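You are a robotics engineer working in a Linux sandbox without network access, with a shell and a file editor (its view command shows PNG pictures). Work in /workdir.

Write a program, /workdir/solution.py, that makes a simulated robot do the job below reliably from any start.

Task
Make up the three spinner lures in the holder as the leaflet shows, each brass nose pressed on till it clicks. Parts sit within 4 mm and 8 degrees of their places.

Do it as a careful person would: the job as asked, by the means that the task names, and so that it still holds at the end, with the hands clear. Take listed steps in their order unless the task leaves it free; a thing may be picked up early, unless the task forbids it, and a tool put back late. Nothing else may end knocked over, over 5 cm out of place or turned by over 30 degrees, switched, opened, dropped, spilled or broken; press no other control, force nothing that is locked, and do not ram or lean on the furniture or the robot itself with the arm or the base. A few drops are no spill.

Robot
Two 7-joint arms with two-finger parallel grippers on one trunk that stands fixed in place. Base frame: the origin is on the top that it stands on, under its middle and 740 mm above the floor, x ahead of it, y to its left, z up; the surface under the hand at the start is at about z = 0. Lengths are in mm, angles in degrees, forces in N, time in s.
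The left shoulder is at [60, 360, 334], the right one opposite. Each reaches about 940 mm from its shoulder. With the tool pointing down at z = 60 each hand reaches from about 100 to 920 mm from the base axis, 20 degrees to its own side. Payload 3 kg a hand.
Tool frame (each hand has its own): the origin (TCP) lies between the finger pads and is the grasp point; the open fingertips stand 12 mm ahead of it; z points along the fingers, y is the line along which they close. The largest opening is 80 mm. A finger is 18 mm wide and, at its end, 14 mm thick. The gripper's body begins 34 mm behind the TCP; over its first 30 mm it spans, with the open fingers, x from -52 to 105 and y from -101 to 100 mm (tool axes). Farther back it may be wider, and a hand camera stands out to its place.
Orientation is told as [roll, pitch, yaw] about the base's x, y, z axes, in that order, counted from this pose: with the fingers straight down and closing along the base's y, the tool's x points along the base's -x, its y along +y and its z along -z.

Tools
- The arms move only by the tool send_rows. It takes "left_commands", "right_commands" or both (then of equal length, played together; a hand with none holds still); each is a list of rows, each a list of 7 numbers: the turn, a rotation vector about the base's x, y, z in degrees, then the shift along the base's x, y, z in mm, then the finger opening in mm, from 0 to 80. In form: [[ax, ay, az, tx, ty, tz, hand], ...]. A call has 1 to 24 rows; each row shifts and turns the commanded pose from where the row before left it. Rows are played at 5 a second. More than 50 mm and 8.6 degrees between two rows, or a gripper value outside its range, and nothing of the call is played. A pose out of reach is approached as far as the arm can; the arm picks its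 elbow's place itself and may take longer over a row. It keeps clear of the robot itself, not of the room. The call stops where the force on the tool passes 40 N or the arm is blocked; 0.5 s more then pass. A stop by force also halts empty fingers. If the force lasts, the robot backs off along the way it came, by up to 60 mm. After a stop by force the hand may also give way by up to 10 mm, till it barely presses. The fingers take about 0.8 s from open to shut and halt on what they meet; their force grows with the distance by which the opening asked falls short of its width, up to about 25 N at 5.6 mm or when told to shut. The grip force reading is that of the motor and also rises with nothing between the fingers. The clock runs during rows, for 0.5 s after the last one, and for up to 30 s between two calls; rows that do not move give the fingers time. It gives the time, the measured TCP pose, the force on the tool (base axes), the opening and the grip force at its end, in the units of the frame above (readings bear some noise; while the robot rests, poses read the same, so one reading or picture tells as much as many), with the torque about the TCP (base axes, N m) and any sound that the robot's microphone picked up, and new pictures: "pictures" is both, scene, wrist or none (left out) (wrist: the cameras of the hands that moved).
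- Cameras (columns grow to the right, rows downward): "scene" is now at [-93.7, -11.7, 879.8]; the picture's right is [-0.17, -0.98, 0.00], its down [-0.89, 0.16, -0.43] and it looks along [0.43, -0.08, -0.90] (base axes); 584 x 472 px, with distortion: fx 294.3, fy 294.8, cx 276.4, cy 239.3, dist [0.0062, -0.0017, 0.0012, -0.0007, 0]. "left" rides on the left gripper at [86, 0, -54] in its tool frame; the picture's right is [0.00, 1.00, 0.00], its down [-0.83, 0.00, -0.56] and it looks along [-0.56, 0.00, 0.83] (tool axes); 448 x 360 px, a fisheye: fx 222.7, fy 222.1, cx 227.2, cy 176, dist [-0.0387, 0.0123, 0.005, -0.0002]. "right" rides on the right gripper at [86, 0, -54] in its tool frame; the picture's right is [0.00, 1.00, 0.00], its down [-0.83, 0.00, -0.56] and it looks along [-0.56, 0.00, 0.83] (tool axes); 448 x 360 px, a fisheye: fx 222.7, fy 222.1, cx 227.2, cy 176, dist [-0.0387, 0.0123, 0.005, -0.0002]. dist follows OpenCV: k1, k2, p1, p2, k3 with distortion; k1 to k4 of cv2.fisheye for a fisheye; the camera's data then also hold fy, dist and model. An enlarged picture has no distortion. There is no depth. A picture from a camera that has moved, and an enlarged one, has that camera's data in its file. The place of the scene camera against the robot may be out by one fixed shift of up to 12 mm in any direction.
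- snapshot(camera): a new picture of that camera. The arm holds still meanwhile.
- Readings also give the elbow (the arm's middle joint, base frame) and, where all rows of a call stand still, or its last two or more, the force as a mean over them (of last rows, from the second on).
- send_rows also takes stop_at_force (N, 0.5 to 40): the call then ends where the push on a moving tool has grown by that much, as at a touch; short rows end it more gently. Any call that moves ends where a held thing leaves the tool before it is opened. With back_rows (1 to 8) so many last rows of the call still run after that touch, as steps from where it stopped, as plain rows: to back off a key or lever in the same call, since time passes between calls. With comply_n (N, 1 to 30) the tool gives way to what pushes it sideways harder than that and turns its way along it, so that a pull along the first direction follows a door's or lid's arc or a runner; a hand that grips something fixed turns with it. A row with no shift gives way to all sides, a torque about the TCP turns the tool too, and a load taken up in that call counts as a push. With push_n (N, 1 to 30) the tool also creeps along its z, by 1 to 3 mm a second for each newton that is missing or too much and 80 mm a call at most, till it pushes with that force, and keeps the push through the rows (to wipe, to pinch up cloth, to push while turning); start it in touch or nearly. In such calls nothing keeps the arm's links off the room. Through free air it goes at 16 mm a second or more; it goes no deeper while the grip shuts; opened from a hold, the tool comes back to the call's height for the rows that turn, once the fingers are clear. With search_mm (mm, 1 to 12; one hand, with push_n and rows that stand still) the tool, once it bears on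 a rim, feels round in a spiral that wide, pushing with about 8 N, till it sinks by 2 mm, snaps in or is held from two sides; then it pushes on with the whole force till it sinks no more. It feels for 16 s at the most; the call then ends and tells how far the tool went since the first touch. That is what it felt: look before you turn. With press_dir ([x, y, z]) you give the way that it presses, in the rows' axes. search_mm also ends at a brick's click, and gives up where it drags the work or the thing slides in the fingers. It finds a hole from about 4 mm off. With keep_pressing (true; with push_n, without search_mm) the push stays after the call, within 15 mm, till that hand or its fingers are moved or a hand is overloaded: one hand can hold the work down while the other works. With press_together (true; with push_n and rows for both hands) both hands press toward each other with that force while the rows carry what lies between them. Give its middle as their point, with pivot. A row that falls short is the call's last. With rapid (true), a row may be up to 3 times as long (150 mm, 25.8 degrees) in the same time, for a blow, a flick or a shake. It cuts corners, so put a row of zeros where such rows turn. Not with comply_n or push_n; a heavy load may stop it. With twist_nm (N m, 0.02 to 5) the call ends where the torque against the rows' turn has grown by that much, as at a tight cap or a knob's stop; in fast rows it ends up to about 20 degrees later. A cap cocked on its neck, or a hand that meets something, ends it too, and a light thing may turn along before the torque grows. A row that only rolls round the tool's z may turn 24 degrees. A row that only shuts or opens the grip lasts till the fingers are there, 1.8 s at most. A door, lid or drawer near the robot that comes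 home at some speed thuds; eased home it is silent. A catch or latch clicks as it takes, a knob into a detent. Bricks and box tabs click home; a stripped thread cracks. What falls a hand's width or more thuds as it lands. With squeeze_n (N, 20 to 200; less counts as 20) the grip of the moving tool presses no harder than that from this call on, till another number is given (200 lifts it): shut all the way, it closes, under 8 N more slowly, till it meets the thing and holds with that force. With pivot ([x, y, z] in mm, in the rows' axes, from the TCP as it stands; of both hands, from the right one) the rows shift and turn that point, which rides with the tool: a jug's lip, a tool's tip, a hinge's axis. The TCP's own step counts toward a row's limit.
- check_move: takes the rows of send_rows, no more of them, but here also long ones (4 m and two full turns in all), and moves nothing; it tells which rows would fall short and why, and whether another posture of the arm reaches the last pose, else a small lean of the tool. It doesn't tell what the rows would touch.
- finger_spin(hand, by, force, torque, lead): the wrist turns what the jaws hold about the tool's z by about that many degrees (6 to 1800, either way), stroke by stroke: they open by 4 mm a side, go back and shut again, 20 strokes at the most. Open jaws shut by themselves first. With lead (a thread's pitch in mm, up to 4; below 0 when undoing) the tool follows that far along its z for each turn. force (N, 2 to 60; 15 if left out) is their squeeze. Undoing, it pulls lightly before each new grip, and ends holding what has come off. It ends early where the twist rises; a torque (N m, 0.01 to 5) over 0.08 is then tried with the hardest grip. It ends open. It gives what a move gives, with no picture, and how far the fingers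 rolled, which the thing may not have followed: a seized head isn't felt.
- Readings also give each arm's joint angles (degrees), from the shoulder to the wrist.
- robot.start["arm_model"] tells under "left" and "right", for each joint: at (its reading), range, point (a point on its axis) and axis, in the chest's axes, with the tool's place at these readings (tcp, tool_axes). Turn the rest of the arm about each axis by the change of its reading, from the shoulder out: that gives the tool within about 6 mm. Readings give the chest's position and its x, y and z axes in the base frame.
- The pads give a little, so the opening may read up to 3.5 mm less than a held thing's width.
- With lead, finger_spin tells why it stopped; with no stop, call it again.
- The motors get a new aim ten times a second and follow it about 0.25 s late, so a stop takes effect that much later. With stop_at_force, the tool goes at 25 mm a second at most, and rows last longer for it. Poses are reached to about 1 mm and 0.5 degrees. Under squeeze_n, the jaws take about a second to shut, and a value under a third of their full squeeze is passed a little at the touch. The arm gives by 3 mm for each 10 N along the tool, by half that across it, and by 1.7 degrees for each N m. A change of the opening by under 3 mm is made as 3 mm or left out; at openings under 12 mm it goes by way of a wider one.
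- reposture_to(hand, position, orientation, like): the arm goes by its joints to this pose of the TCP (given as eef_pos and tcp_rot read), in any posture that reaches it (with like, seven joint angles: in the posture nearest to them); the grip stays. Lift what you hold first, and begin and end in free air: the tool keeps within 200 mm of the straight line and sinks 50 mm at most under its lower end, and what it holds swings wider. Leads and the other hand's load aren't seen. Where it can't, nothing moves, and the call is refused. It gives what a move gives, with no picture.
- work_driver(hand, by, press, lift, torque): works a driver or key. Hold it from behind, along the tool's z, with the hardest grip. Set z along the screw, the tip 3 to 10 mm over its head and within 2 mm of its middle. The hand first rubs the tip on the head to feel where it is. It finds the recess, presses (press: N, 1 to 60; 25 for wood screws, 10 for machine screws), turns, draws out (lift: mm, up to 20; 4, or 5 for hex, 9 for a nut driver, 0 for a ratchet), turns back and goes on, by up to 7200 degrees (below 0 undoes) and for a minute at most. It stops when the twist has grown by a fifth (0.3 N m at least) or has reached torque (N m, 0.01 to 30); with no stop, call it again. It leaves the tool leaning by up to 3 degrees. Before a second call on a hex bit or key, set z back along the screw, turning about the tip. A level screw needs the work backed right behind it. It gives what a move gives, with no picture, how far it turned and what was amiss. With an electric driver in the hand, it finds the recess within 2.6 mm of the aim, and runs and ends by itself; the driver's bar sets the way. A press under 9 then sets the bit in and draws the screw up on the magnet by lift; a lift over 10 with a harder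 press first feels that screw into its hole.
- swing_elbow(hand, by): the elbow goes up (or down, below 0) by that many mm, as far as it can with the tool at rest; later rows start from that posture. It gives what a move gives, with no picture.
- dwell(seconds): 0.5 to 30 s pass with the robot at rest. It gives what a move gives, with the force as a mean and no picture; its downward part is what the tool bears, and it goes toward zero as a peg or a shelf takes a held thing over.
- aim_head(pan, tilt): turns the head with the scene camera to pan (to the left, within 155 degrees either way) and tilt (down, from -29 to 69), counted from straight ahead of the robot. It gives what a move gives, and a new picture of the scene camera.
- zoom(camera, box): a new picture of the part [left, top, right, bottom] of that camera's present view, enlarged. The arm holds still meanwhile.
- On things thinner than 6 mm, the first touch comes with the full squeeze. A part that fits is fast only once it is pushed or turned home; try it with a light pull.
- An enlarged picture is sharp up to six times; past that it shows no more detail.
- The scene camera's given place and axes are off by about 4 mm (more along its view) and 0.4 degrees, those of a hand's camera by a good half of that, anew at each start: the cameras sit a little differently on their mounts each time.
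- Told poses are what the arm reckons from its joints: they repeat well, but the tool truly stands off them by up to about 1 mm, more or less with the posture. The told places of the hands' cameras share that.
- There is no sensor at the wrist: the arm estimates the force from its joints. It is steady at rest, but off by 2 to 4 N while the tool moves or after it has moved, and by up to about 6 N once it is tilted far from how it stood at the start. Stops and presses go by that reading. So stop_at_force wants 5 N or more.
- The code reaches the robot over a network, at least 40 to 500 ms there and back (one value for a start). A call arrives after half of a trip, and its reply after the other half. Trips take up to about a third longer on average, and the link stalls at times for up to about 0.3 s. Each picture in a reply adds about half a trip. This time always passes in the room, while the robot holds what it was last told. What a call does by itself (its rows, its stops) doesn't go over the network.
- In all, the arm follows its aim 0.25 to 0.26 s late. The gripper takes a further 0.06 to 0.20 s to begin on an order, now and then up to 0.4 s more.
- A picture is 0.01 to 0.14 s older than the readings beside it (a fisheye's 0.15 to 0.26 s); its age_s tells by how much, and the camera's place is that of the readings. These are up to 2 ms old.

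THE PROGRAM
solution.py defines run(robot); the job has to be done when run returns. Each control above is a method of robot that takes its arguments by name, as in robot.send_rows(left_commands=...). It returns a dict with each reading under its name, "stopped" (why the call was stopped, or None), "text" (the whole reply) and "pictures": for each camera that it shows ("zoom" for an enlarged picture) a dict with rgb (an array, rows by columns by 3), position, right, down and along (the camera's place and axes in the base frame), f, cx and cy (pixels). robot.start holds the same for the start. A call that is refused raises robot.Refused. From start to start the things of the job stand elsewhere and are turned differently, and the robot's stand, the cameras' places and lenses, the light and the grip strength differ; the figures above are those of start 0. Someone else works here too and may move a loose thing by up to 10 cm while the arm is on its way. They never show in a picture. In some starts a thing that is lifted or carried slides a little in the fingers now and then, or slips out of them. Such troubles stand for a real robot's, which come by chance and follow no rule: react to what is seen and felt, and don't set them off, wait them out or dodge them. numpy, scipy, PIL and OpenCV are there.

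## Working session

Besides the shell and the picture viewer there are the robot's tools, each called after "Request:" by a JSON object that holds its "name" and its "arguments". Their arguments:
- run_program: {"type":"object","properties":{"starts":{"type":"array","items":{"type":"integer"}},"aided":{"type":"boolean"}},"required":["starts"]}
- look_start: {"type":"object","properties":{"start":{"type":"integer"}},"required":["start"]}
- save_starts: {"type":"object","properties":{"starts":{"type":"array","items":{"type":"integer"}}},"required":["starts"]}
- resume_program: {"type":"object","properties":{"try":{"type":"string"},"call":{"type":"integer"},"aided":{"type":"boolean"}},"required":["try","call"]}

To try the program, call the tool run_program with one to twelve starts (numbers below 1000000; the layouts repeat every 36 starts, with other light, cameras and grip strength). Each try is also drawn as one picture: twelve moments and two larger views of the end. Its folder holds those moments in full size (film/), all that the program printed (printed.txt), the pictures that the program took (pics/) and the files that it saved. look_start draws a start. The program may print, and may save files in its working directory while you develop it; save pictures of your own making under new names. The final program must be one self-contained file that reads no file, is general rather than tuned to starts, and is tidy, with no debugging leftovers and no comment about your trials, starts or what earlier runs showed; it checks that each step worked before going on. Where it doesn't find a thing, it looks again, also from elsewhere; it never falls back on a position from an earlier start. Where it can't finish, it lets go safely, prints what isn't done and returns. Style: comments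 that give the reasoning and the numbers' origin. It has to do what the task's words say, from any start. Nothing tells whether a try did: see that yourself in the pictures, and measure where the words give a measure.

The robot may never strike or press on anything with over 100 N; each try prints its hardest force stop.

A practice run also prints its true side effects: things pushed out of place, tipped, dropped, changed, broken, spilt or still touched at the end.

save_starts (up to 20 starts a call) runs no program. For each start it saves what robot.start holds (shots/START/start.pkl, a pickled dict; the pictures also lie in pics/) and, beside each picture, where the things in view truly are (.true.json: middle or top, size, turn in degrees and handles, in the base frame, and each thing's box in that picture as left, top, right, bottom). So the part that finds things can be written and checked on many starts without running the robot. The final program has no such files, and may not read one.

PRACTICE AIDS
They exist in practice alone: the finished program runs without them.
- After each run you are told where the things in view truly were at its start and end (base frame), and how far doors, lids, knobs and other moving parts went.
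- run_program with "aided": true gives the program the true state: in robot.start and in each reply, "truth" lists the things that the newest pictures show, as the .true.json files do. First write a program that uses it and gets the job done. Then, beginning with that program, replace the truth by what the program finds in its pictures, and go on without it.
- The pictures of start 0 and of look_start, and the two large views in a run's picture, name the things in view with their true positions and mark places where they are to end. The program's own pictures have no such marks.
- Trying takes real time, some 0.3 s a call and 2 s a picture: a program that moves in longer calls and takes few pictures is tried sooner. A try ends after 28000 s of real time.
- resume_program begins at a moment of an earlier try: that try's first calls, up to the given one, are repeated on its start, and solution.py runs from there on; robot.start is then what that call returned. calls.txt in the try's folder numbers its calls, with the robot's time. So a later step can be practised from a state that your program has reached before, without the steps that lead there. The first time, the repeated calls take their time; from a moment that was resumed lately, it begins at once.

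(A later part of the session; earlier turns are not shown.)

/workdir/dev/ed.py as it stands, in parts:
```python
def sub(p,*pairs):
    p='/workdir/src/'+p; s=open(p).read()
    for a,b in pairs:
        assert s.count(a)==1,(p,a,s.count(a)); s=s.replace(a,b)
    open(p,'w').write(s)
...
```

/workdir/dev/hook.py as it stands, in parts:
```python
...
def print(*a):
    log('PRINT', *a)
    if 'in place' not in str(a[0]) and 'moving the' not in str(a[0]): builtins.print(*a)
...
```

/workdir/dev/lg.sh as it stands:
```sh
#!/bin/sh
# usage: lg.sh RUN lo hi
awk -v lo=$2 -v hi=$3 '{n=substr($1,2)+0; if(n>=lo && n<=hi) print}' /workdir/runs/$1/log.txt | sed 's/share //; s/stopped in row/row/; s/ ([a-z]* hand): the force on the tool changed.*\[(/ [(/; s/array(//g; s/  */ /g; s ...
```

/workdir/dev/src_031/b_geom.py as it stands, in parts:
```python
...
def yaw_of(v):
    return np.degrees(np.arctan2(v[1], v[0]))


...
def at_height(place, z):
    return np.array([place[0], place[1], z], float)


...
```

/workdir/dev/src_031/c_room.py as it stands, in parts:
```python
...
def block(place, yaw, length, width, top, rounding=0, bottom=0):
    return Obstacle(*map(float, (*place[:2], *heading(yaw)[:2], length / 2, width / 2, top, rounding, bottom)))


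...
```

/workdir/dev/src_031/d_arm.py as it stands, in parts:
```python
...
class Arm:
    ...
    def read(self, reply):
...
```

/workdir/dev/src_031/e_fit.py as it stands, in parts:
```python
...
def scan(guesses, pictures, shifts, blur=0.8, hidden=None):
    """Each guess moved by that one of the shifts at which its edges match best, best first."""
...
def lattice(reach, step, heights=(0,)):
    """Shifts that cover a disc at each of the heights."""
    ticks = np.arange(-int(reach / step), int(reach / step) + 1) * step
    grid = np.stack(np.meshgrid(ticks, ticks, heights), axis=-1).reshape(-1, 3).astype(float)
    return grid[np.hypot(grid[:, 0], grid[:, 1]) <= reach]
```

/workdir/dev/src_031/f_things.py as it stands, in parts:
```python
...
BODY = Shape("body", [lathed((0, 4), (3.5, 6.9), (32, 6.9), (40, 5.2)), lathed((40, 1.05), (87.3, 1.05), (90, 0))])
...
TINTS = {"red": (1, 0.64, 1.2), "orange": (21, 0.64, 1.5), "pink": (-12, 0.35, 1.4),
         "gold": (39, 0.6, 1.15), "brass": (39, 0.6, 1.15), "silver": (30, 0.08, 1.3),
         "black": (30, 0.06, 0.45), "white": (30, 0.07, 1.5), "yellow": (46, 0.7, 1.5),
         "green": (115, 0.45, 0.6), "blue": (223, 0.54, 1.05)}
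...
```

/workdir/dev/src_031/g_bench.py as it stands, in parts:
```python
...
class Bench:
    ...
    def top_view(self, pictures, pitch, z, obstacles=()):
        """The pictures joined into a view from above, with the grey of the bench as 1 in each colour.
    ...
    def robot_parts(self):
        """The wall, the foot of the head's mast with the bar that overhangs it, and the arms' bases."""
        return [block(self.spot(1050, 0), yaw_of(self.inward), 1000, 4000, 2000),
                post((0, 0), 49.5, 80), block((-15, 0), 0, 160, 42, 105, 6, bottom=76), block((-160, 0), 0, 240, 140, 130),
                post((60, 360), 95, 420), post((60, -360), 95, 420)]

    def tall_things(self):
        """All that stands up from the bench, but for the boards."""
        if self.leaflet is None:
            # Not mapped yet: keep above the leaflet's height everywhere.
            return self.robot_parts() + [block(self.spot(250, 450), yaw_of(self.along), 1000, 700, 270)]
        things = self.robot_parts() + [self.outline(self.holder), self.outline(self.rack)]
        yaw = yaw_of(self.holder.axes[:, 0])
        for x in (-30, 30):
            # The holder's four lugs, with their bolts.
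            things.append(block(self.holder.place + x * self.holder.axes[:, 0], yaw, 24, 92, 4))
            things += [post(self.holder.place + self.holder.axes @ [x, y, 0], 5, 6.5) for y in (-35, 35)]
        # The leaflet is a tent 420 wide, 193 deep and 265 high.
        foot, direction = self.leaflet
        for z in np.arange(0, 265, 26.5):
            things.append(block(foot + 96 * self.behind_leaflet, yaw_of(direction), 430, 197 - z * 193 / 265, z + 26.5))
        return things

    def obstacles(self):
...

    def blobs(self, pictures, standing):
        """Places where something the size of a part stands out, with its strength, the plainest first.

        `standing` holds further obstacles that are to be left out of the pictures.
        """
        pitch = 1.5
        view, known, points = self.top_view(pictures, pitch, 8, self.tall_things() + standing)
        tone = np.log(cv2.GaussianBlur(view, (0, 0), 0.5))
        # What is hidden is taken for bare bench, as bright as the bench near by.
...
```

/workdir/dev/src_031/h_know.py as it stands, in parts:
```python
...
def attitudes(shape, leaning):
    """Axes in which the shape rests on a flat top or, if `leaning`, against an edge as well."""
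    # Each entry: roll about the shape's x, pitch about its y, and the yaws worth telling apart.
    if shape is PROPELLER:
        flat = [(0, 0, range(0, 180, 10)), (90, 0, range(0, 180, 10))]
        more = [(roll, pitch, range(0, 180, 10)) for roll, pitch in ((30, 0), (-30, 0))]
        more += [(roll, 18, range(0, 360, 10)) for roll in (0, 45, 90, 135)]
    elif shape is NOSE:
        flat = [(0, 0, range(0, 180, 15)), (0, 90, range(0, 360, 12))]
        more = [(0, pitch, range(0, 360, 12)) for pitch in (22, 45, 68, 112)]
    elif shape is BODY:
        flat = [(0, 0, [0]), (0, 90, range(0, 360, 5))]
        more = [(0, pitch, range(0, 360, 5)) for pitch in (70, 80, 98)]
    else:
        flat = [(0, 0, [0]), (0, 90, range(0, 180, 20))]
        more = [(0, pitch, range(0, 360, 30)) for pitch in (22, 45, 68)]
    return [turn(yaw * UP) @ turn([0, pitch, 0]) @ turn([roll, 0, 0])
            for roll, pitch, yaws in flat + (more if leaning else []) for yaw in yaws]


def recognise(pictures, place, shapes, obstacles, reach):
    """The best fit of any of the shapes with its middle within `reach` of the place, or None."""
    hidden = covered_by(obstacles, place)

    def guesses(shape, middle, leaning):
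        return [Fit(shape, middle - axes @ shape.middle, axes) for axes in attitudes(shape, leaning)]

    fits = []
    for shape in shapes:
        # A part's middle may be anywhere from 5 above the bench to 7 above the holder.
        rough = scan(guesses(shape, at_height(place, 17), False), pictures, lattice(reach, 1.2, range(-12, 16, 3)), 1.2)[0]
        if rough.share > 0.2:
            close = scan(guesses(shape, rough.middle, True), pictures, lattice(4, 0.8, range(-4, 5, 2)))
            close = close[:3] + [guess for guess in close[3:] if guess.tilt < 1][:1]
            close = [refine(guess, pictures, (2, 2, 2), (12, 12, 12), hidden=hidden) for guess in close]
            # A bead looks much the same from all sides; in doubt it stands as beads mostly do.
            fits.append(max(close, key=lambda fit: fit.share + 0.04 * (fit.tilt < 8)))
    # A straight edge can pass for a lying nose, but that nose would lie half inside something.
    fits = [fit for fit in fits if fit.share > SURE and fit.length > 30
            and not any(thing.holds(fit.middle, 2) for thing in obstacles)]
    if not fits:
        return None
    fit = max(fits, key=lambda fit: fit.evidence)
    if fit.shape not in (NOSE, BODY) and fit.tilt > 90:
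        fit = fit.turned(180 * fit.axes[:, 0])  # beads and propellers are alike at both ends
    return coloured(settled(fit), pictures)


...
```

```bash
cd /workdir && dev/lg.sh 033_start253 161 480 210 | grep -v "up 0\|entry"; echo; dev/lg.sh 033_start254 158 300 200 | grep -v "up 0\|entry"
```

```text
[161 285s] DROP at [450.7 -203.4 131.4] 0.23
[163 288s] PRINT the body is not in the fingers
[164 290s] SWEEP 1
[171 299s] inspect left nw [171 458.] yellow body 0.89 at [451.56 -203.51 0 ] tilt 0 yaw -1 | ('yellow lure body', [-0.44, -0.51, 0 ]), 0) 7s
[171 299s] choose True (14.1, 'left cost 7 room 15 yaw -105 tilt -0 at [451.56 -203.51 68 ] q [55 40 0 94 -0 46 -50.]') 1s
[177 313s] inspect left nw [175 463.] yellow body 0.78 at [451.27 -203.81 0 ] tilt 0 yaw 1 | ('yellow lure body', [-0.73, -0.81, 0 ]), 0) 1s
[177 313s] choose True (14.1, 'left cost 7 room 15 yaw -105 tilt 0 at [451.27 -203.81 68 ] q [55 40 0 94 -0 46 -50.]') 0s
[177 313s] pick body 14.1 left cost 7 room 15 yaw -105 tilt 0 at [451.27 -203.81 68 ] q [55 40 0 94 -0 46 -50.]
[186 330s] in hand yellow body 0.74 at [450.91 -204 38.99] tilt 0.3 yaw 1 | ('yellow lure body', [0.02, -0.8 , -0.02]), 0) moved [-0.17 0.09 -0.08] gap 1.5 fitted
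[186 330s] gap 1.5 held [0.33 0.1 68.01]
[193 339s] in hand yellow body 0.73 at [303.9 -177.15 35.96] tilt 0.1 yaw -120 | ('yellow lure body', [-0.06, -0.21, -0.04]), 0) moved [-0.03 0.01 0.03] gap 1.5 fitted
[198 349s] let go at [303.3 -176.8 74.3] F [0.8 -0.8 -1 ] gap 1.5 tilt 0 part [303.5 -177.15 6.26] tilt 0
[204 356s] upright yellow body 0.79 at [303.83 -177.39 6.13] tilt 0.1 yaw -120 | ('yellow lure body', [-0.26, -0.45, 0.13]), 0)
[204 356s] PRINT yellow lure: yellow body in place
[204 356s] choose True (14.1, 'left cost 7 room 15 yaw -210 tilt -0 at [420.27 -126.16 72 ] q [53 28 -0 115 0 37 -157.]') 1s
[209 363s] inspect left nw [208 386.] green body 0.87 at [419.72 -126.28 4 ] tilt 0 yaw -0 | ('green lure body', [-0.28, -0.28, 0 ]), 0) 1s
[209 363s] choose True (14.1, 'left cost 7 room 15 yaw -210 tilt 0 at [419.72 -126.28 72 ] q [54 28 -0 115 0 37 -156.]') 1s
[209 363s] pick body 14.1 left cost 7 room 15 yaw -210 tilt 0 at [419.72 -126.28 72 ] q [54 28 -0 115 0 37 -156.]
[218 379s] in hand green body 0.85 at [419.49 -126.35 42.99] tilt 0.2 yaw -0 | ('green lure body', [-0.43, -0.46, -0.01]), 0) moved [-0.09 0.06 0.01] gap 1.7 fitted
[218 379s] gap 1.7 held [-0.69 0.04 67.91]
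[220 382s] DROP at [360.7 -205 124.7] 0.83
[222 386s] PRINT the body is not in the fingers
[223 388s] SWEEP 1
[230 398s] inspect left nw [179 275.] None 7s
[236 411s] inspect left nw [36 398.] None 5s
[242 424s] inspect left nw [125 350.] None 6s
[247 436s] inspect left nw [125 392.] None 7s
[253 450s] inspect left nw [110 534.] None 8s
[263 474s] inspect right nw [96 546.] None 8s
[268 488s] inspect right nw [126 449.] None 10s
[275 508s] inspect right nw [80 288.] None 8s
[286 532s] inspect left nw [146 266.] None 6s
[293 546s] inspect left nw [53 497.] None 7s
[301 567s] inspect left nw [149 287.] None 6s
[306 580s] inspect left nw [60 292.] None 8s
[306 580s] SURVEY
[326 611s] up None
[326 611s] inspect left nw [209 387.] None 1s
[331 620s] up None
[331 620s] inspect left nw [209 491.] None 1s
[341 639s] inspect right nw [176 434.] green body 0.77 at [418.48 -169.62 6.89] tilt 90 yaw 49 | ('green lure body', [-0.43, 0.01, -0.11]), 90) 8s
[341 639s] shift? body [433.63 -182.67 6.89] inf NoneType 1s
[341 639s] choose True None 1s
[341 639s] shift? body [457.29 -162.72 24 ] 8 Grip 1s
[341 639s] PRINT moving the blue body to where there is more room
[350 662s] inspect left nw [208 438.] blue body 0.87 at [457.68 -162.17 4 ] tilt 0 yaw 0 | ('blue lure body', [-0.32, -0.17, 0 ]), 0) 1s
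[350 662s] shift? body [457.68 -162.17 24 ] 8 Grip 1s
[350 662s] pick body 14.1 left cost 7 room 15 yaw 45 tilt 0 at [457.68 -162.17 72 ] q [53 35 -0 103 0 42 98.]
[359 679s] in hand blue body 0.75 at [458.01 -161.88 43.16] tilt 0.3 yaw 0 | ('blue lure body', [-0.18, 0.08, 0.16]), 0) moved [-0.08 0.04 -0.26] gap 1.5 fitted
[359 679s] gap 1.5 held [-0.09 -0.05 68.54]
[364 692s] let go at [106.4 -170.1 69.4] F [-0.1 -1 -0.3] gap 1.5 tilt -0 part [106.26 -170.26 0.86] tilt 0
[371 702s] inspect left nw [-45 196.] blue body 0.77 at [106.05 -169.9 0 ] tilt 0 yaw -0 | ('blue lure body', [0.05, 0.1 , 0 ]), 0) 1s
[371 702s] shift? body [433.63 -182.67 6.89] 287 Shove 1s
[371 702s] choose False ('SHOVE', 'left cost 22 room 5.9 yaw 45 tilt 0 at [491.9 -248.58 14 ] q [55 56 -0 73 1 51 99.]') 1s
[378 715s] inspect left nw [177 436.] green body 0.68 at [414.72 -173.56 13.08] tilt 97.9 yaw 148 | ('green lure body', [-1.06, 0.93, -0.13]), 90) 3s
[378 715s] shift? body [431.26 -184.45 10.32] 264 Shove 0s
[378 715s] choose False ('SHOVE', 'left cost 19 room 6.6 yaw 45 tilt 0 at [489.78 -247.42 14 ] q [55 56 -1 74 1 50 99.]') 0s
[378 715s] shove green body 0.68 at [414.72 -173.56 13.08] tilt 97.9 yaw 148 | ('green lure body', [-1.06, 0.93, -0.13]), 90) by [-63.64 63.64 0 ] stroke [[489.8, -247.4, 14.0], [423.3, -181.0, 14.0]] left cost
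[391 744s] shoved to [367.62 -120.81 10.32]
[391 744s] shift? body [367.62 -120.81 10.32] 234 Shove 3s
[391 744s] choose False ('SHOVE', 'right cost 8 room 14.5 yaw -165 tilt -24 at [357.92 -86.67 16.62] q [40 19 -0 139 14 45 -167.]') 3s
[401 763s] inspect right nw [175 345.] None 3s
[401 763s] PRINT the body is no longer where it was
[402 768s] SWEEP 1
[414 787s] inspect left nw [180 392.] green body 0.73 at [392.29 -135.53 6.88] tilt 90 yaw 46 | ('green lure body', [0.56, 0.1 , -0.12]), 90) 6s
[414 787s] shift? body [406.63 -149.47 6.88] inf NoneType 1s
[414 787s] choose True None 1s
[414 787s] PRINT no room to take the green body
[415 794s] shift? body [406.63 -149.47 6.88] inf NoneType 1s
[415 794s] choose True None 1s
[415 794s] PRINT no room to take the green body
[416 797s] choose True (14.1, 'left cost 20 room 9.6 yaw -150 tilt -24 at [106.05 -169.9 68 ] q [83 19 -0 133 51 29 -113.]') 0s
[422 808s] inspect left nw [-45 195.] blue body 0.81 at [105.82 -169.97 0 ] tilt 0 yaw -0 | ('blue lure body', [-0.18, 0.03, 0 ]), 0) 1s
[422 808s] choose True (14.1, 'left cost 20 room 9.4 yaw -150 tilt -24 at [105.82 -169.97 68 ] q [83 19 -0 133 51 29 -112.]') 0s
[422 808s] pick body 14.1 left cost 20 room 9.4 yaw -150 tilt -24 at [105.82 -169.97 68 ] q [83 19 -0 133 51 29 -112.]
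[431 824s] in hand blue body 0.86 at [106.47 -170.08 39.87] tilt 0.3 yaw -1 | ('blue lure body', [-0.38, -0.23, -0.13]), 0) moved [-0.13 -0.07 -0.02] gap 1.5 fitted
[431 824s] gap 1.5 held [27.76 -0.13 62.11]
[433 828s] DROP at [282.9 -261.7 129.3] 0.67
[435 831s] PRINT the body is not in the fingers
[446 849s] inspect right nw [182 393.] green body 0.79 at [392.45 -135.36 6.9 ] tilt 90 yaw -134 | ('green lure body', [0.62, 0.17, -0.1 ]), 90) 3s
[446 849s] SWEEP 1
[446 849s] SURVEY
[458 859s] HIDING []
[458 859s] SWEEP 6
[458 859s] SWEEP 15
[458 859s] PRINT the blue body is nowhere to be seen
[465 877s] inspect right nw [182 393.] green body 0.77 at [392.29 -135.5 6.9 ] tilt 90 yaw -134 | ('green lure body', [0.49, 0.06, -0.1 ]), 90) 3s
[465 877s] SWEEP 0
[465 877s] SURVEY
[477 887s] HIDING []
[477 887s] SWEEP 6
[477 887s] SWEEP 15
[477 887s] PRINT the blue body is nowhere to be seen
[478 887s] CAP
[478 887s] cpu 230 MB 312

[158 261s] DROP at [412.7 131.4 130 ] 0.23
[160 264s] PRINT the body is not in the fingers
[161 266s] SWEEP 1
[169 274s] inspect right nw [185 549.] None 8s
[175 291s] inspect right nw [183 362.] None 8s
[180 305s] inspect right nw [125 348.] None 5s
[186 316s] inspect right nw [198 259.] None 5s
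[191 327s] inspect right nw [125 394.] None 5s
[196 337s] inspect right nw [125 461.] None 7s
[202 352s] inspect right nw [104 258.] None 8s
[208 370s] inspect right nw [152 259.] None 8s
[213 384s] inspect right nw [95 232.] None 8s
[225 413s] inspect left nw [77 236.] None 6s
[225 413s] SURVEY
[245 445s] up None
[245 445s] inspect left nw [227 354.] None 1s
[251 453s] inspect left nw [117 542.] None 9s
[251 453s] travel: no clear way for the left arm [10 17 0 144 -35 26 -47.] [83 10 -0 133 28 59 -146.]
[251 453s] travel: no clear way for the left arm [10 17 0 144 -35 26 -47.] [115 17 -0 121 -18 68 -24.]
[260 478s] inspect right nw [18 -55.] None 10s
[267 494s] inspect left nw [-235 768.] None 2s
[275 505s] inspect right nw [194 74.] None 5s
[275 505s] HIDING ['body']
[275 505s] SWEEP 6
[287 529s] inspect right nw [90 95.] None 6s
[293 542s] inspect right nw [101 71.] None 5s
```

```bash
cd /workdir && python - <<'EOF'
exec(open('/workdir/dev/ed.py').read())
sub('h_know.py',('''        flat = [(0, 0, [0]), (0, 90, range(0, 360, 5))]
        more = [(0, pitch, range(0, 360, 5)) for pitch in (70, 80, 98)]
''','''        flat = [(0, 0, [0])] + [(0, pitch, range(0, 360, 8)) for pitch in (30, 60, 90)]
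        more = [(0, pitch, range(4, 360, 8)) for pitch in range(10, 120, 10)]
'''),('''        # A part's middle may be anywhere from 5 above the bench to 7 above the holder.
        rough = scan(guesses(shape, at_height(place, 17), False), pictures, lattice(reach, 1.2, range(-12, 16, 3)), 1.2)[0]
''','''        # A part's middle may be anywhere from 5 above the bench to 7 above the holder, a body's to 20.
        heights = range(-12, 29 if shape is BODY else 16, 3)
        rough = scan(guesses(shape, at_height(place, 17), False), pictures, lattice(reach, 1.2, heights), 1.2)[0]
'''))
sub('g_bench.py',('''    def blobs(self, pictures, standing):''','''    def patches(self, pictures, colours):
        """Places where any of the colours covers as much as half a body does, the largest first."""
        pitch = 2.0
        view, known, points = self.top_view(pictures, pitch, 20, self.robot_parts() + self.tent())
        hue, saturation, _ = cv2.split(cv2.cvtColor(view, cv2.COLOR_RGB2HSV))
        # Yellow lies 18 degrees of hue from the wood; nothing comes near green or blue.
        like = np.any([(np.abs(hue - TINTS[colour][0]) < (9 if colour == "yellow" else 30))
                       & (saturation > TINTS[colour][1] / 2) for colour in colours], axis=0)
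        strength = cv2.GaussianBlur(np.float32(like & known), (0, 0), 8 / pitch)
        peaks = (strength == cv2.dilate(strength, np.ones((21, 21)))) & (strength > 0.25)
        return points[peaks][np.argsort(-strength[peaks])]

    def blobs(self, pictures, standing):'''),
('''        # The leaflet is a tent 420 wide, 193 deep and 265 high.
        foot, direction = self.leaflet
        for z in np.arange(0, 265, 26.5):
            things.append(block(foot + 96 * self.behind_leaflet, yaw_of(direction), 430, 197 - z * 193 / 265, z + 26.5))
        return things
''','''        return things + self.tent()

    def tent(self):
        """The leaflet is a tent 420 wide, 193 deep and 265 high."""
        foot, direction = self.leaflet
        return [block(foot + 96 * self.behind_leaflet, yaw_of(direction), 430, 197 - z * 193 / 265, z + 26.5)
                for z in np.arange(0, 265, 26.5)]
'''))
EOF
cat > dev/pat.py <<'EOF'
exec(open('/workdir/dev/lib.py').read())
run,lo,hi=sys.argv[1],int(sys.argv[2]),int(sys.argv[3])
print(sorted(os.listdir(run+'/pics'))[lo:hi])
EOF
ls runs/033_start253/pics | wc -l; ls runs/033_start253/pics | sed -n 1,12p; grep -n zoom runs/033_start253/calls.txt | awk '$1+0>0' | sed -n 60,75p; cat runs/033_start253/pics/$(ls runs/033_start253/pics | grep json | sed -n 70p)
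```

```text
298
000_left.json
000_left.png
000_right.json
000_right.png
000_scene.json
000_scene.png
012_scene.json
012_scene.png
013_zoom.json
013_zoom.png
014_zoom.json
014_zoom.png
189:189 335.2 s zoom
191:191 337.1 s zoom
193:193 338.9 s zoom
202:202 354.5 s zoom
204:204 356.5 s zoom
207:207 361.5 s zoom
209:209 363.4 s zoom
218:218 379.2 s zoom
225:225 390.6 s zoom
228:228 395.8 s zoom
230:230 397.7 s zoom
234:234 409.1 s zoom
236:236 411.0 s zoom
240:240 422.6 s zoom
242:242 424.5 s zoom
245:245 434.1 s zoom
{"position": [481.3, -194.2, 187.8], "right": [-0.4999, -0.8661, 0.0008], "down": [-0.7168, 0.4143, 0.5608], "along": [-0.4861, 0.2798, -0.8279], "f": 598.8, "cx": 361.3, "cy": 258.4, "age_s": 0.246}
```

```bash
cd /workdir; ls; wc -l src/*.py; cat mk.sh; cat dev/hook.py; cat dev/x_drop.py
```

```text
an1.py
an2.py
cam.py
dev
ex
ik_a.py
mk.sh
mont.py
pics
runs
shots
solution.py
src
st2.py
start0
stat1.py
tl.py
tl2.py
v
    35 src/a_head.py
    93 src/b_geom.py
   111 src/c_room.py
   287 src/d_arm.py
   231 src/e_fit.py
    65 src/f_things.py
   209 src/g_bench.py
   136 src/h_know.py
   306 src/i_scout.py
   316 src/j_plan.py
   529 src/k_job.py
  2318 total
#!/bin/sh
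cd /workdir; cat src/*.py "$@" > solution.py; python -m pyflakes solution.py 2>/dev/null; python -c "import ast;ast.parse(open('/workdir/solution.py').read())"


# ======================= development hooks (not part of the final program) =======================
import pickle, time, builtins, traceback
np.set_printoptions(precision=2, suppress=True, linewidth=200)
CAP = 1500; LOG = open('log.txt', 'w'); STATE = dict(n=0, t=0, truth={}, img=0); SAVE = []
def log(*a): LOG.write('[%d %.0fs] ' % (STATE['n'], STATE['t']) + ' '.join(map(str, a)) + '\n'); LOG.flush()
def print(*a):
    log('PRINT', *a)
    if 'in place' not in str(a[0]) and 'moving the' not in str(a[0]): builtins.print(*a)
def enc(p): return dict(png=cv2.imencode('.png', p.rgb)[1], eye=p.eye, axes=p.axes, focal=p.focal, centre=p.centre)
class Spy:
    def __init__(s, robot): s.r = robot; s.start = robot.start; s.Refused = robot.Refused
    def __getattr__(s, k):
        def f(**kw):
            if STATE['n'] > CAP: raise SystemExit('call cap')
            r = getattr(s.r, k)(**kw); STATE['n'] += 1; STATE['t'] = r.get('t', STATE['t'])
            if r.get('truth') is not None and r.get('pictures'): STATE['truth'] = r['truth']
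            if r.get('stopped'): log('   stopped:', r['stopped'][:90], [(sd, r[sd + '_eef_pos'], r[sd + '_contact_force']) for sd in ('left', 'right') if sd + '_commands' in kw or kw.get('hand') == sd])
            if r.get('heard'): log('   heard:', r['heard'])
            return r
        return f
def near_truth(fit):
    T = [t for t in STATE['truth'] or [] if fit.shape.name.split()[-1] in t['name'] and 'board' not in t['name']]
    c = fit.place + fit.axes[:, 2] * fit.shape.points[:, 2].max() / 2
    if not T: return None
    t = min(T, key=lambda t: np.linalg.norm(t['centre'] - c)); return t['name'], c - t['centre'], t['tilt']
def desc(fit):
    if fit is None: return 'None'
    return '%s %s share %.2f at %s tilt %.1f yaw %.0f | %s' % (fit.colour if fit.mismatch else '', fit.shape.name, fit.share, fit.place, fit.tilt, yaw_of(fit.axes[:, 0]), near_truth(fit))
def pdesc(p): return '%s cost %.0f room %.1f yaw %.0f tilt %.0f at %s q %s' % (p.arm.side, p.cost, p.room, yaw_of(p.axes[:, 1]) - 90, np.degrees(np.arctan2(p.axes[2, 0], -p.axes[2, 2])), p.place, np.round(p.posture))
import collections; RECENT = collections.deque(maxlen=2)
def keep(kind, fit, count, **more):
    SAVE.append(dict(kind=kind, n=STATE['n'], pics=[enc(p) for p in list(RECENT)[-count:]], truth=STATE['truth'],
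                     fit=fit and (fit.shape.name, fit.place, fit.axes, fit.share), **more))
def wrap(owner, name, before=None, after=None):
    old = getattr(owner, name) if owner else globals()[name]
    def f(*a, **k):
        t = time.process_time()
        if before: before(*a, **k)
        r = old(*a, **k)
        if after: after(r, time.process_time() - t, *a, **k)
        return r
    setattr(owner, name, f) if owner else globals().__setitem__(name, f)
wrap(Arm, 'look', after=lambda r, t, *a, **k: RECENT.append(r))
wrap(Scout, 'calibrate', after=lambda r, t, s, arm: log('calibrated', arm.side, len(r), arm.camera_error, s.bench.holder.place, '%.0fs' % t))
wrap(Scout, 'correct_head', after=lambda r, t, s: log('head', s.bench.camera_error, len(s.sightings), 'rack', s.bench.rack.place, 'boards', [b.place for b in s.bench.boards]))
wrap(Scout, 'read_marks', after=lambda r, t, s, p: log('lures', [(l.mark, l.hole) for l in s.lures]))
wrap(Scout, 'search_hiding_places', before=lambda s: log('HIDING', [x.name for x in s.missing()])); wrap(Scout, 'survey', before=lambda s: log('SURVEY')); wrap(Scout, 'sweep', before=lambda s, p: log('SWEEP', len(p)))
wrap(Scout, 'inspect', after=lambda r, t, s, place, *a, **k: (log(' inspect', s.active.side, 'nw', np.round([place @ s.bench.inward, place @ s.bench.along]), desc(r), '%.0fs' % t), keep('inspect', r, 2, place=place)))
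wrap(Job, 'choose', after=lambda r, t, *a: log(' choose', r[1], r[0] and (getattr(r[0], 'opening', 'SHOVE'), pdesc(r[0].pose)), '%.0fs' % t))
wrap(Job, 'pick', before=lambda s, part, g: log(' pick', part.shape.name, g.opening, pdesc(g.pose)), after=lambda r, t, s, *a: log('  gap', s.arm.gap, 'held', s.grip.held.place))
_held = {}
wrap(Job, 'look_in_hand', before=lambda s: _held.update(h=s.grip.held),
     after=lambda ok, t, s: (r := s.grip.held.carried(s.arm.place, s.arm.axes), log('  in hand', desc(r), 'moved', s.grip.held.middle - _held['h'].middle, 'gap', s.arm.gap, 'fitted' if s.grip.held is not _held['h'] else 'NOFIT'),
                            keep('hand', r, 1, held=(_held['h'].place, _held['h'].axes), tool=(s.arm.place, s.arm.axes), gap=s.arm.gap)))
wrap(Job, 'find_entry', after=lambda r, t, s, lure: (log('  entry', None if r is None else r - lure.hole, s.arm.side, np.round(s.arm.posture), 'tilt %.0f' % np.degrees(np.arctan2(s.arm.axes[2, 0], -s.arm.axes[2, 2]))), keep('entry', None, 2, entry=r, hole=lure.hole, stack=len(lure.parts))))
wrap(None, 'find_standing', after=lambda r, t, g, *a, **k: (log('   upright', desc(r)), keep('upright', r, 2, guess=(g[0].shape.name, g[0].place, g[0].axes))) if len(a) > 3 else log('   up share', r and round(r.share, 2)))
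wrap(Job, 'let_go', before=lambda s, z: log('  let go at', s.arm.place, 'F', s.arm.force, 'gap', s.arm.gap, 'tilt %.0f' % np.degrees(np.arctan2(s.arm.axes[2, 0], -s.arm.axes[2, 2])), 'part', s.grip.held.carried(s.arm.place, s.arm.axes).place, 'tilt %.0f' % s.grip.held.carried(s.arm.place, s.arm.axes).tilt))
wrap(Job, 'press', after=lambda r, t, s, lure: log('  pressed', lure.clicked, s.arm.place))
wrap(Job, 'shove', before=lambda s, part, d: log(' shove', desc(part), 'by', d.shift, 'stroke', d.stroke.round(1).tolist(), 'paddle' if s.grip else 'DRAG' * d.from_above, pdesc(d.pose)), after=lambda r, t, s, *a: log('  shoved to', s.scout.parts[-1].middle))
wrap(Job, 'way_to_shift', after=lambda r, t, s, part, arms, later=False: log(' shift?', part.shape.name, part.middle, 'later' * later, '%.0f' % r[0], type(r[1]).__name__, '%.0fs' % t))
_move = Arm.move
def _m(s, place, axes=None, step=30.0, touch=None, loaded=False):
    r = _move(s, place, axes, step, touch, loaded)
    if loaded: log('    loaded aim', s.aim, 'at', s.place, 'F', s.force, 'gap', s.gap)
    return r
Arm.move = _m
_run = run
def run(robot):
    try: _run(Spy(robot))
    except SystemExit: log('CAP'); builtins.print('CAP')
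    except Exception: log(traceback.format_exc()); raise
    finally: pickle.dump(SAVE, open('save.pkl', 'wb')); log('cpu %.0f' % time.process_time(), 'MB', __import__('resource').getrusage(0).ru_maxrss // 1000)

_travel = Arm.travel
def _t(s, obstacles, goal, load=()):
    try: _travel(s, obstacles, goal, load)
    except Setback as e: log('   travel:', e, np.round(s.posture), np.round(goal)); raise
Arm.travel = _t
_attempt = Job.attempt
def _a(s, *a):
    r = _attempt(s, *a)
    if r is not None and not isinstance(r, Setback): log('EXCEPTION', ''.join(traceback.format_exception(r)))
    return r
Job.attempt = _a

# experiment: let bodies fall on purpose, to practise the recovery
DROPS = dict(n=0, rng=None)
_thread = Job.thread
def _th(s, lure):
    if s.grip.held.shape is BODY and DROPS['n'] < 3 and not getattr(lure, 'dropped', False):
        lure.dropped = True; DROPS['n'] += 1; arm = s.arm
        rng = DROPS['rng'] = DROPS['rng'] or np.random.default_rng(int(abs(s.scout.parts[0].place[0]) * 100))
        pose = min((p for _, p in threadings(arm, [s.grip], lure, s.bench.holder, s.scout.obstacles(arm, lure.parts.values()))), key=lambda p: p.price)
        share = rng.uniform(0.1, 0.95); goal = arm.posture + share * (pose.posture - arm.posture)
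        arm.move(arm.aim + 15 * UP)
        (p,), (a,), _, _ = arm.joints.forward(goal[None]); q, _ = arm.joints.refine((p + 20 * UP)[None], a[None], goal[None])
        arm.travel(s.scout.obstacles(arm), q[0], s.grip.load)
        log('DROP at', arm.place, 'share %.2f' % share); arm.set_fingers(14); arm.set_fingers(0)
    return _thread(s, lure)
Job.thread = _th
_adv = Job.advance
def _ad(s, shape, lure, attempt):
    if shape is not BODY: s.scout.park(); s.scout.bench.robot.snapshot(camera='scene'); raise SystemExit
    return _adv(s, shape, lure, attempt)
Job.advance = _ad
Job.prepare = lambda s: None
```

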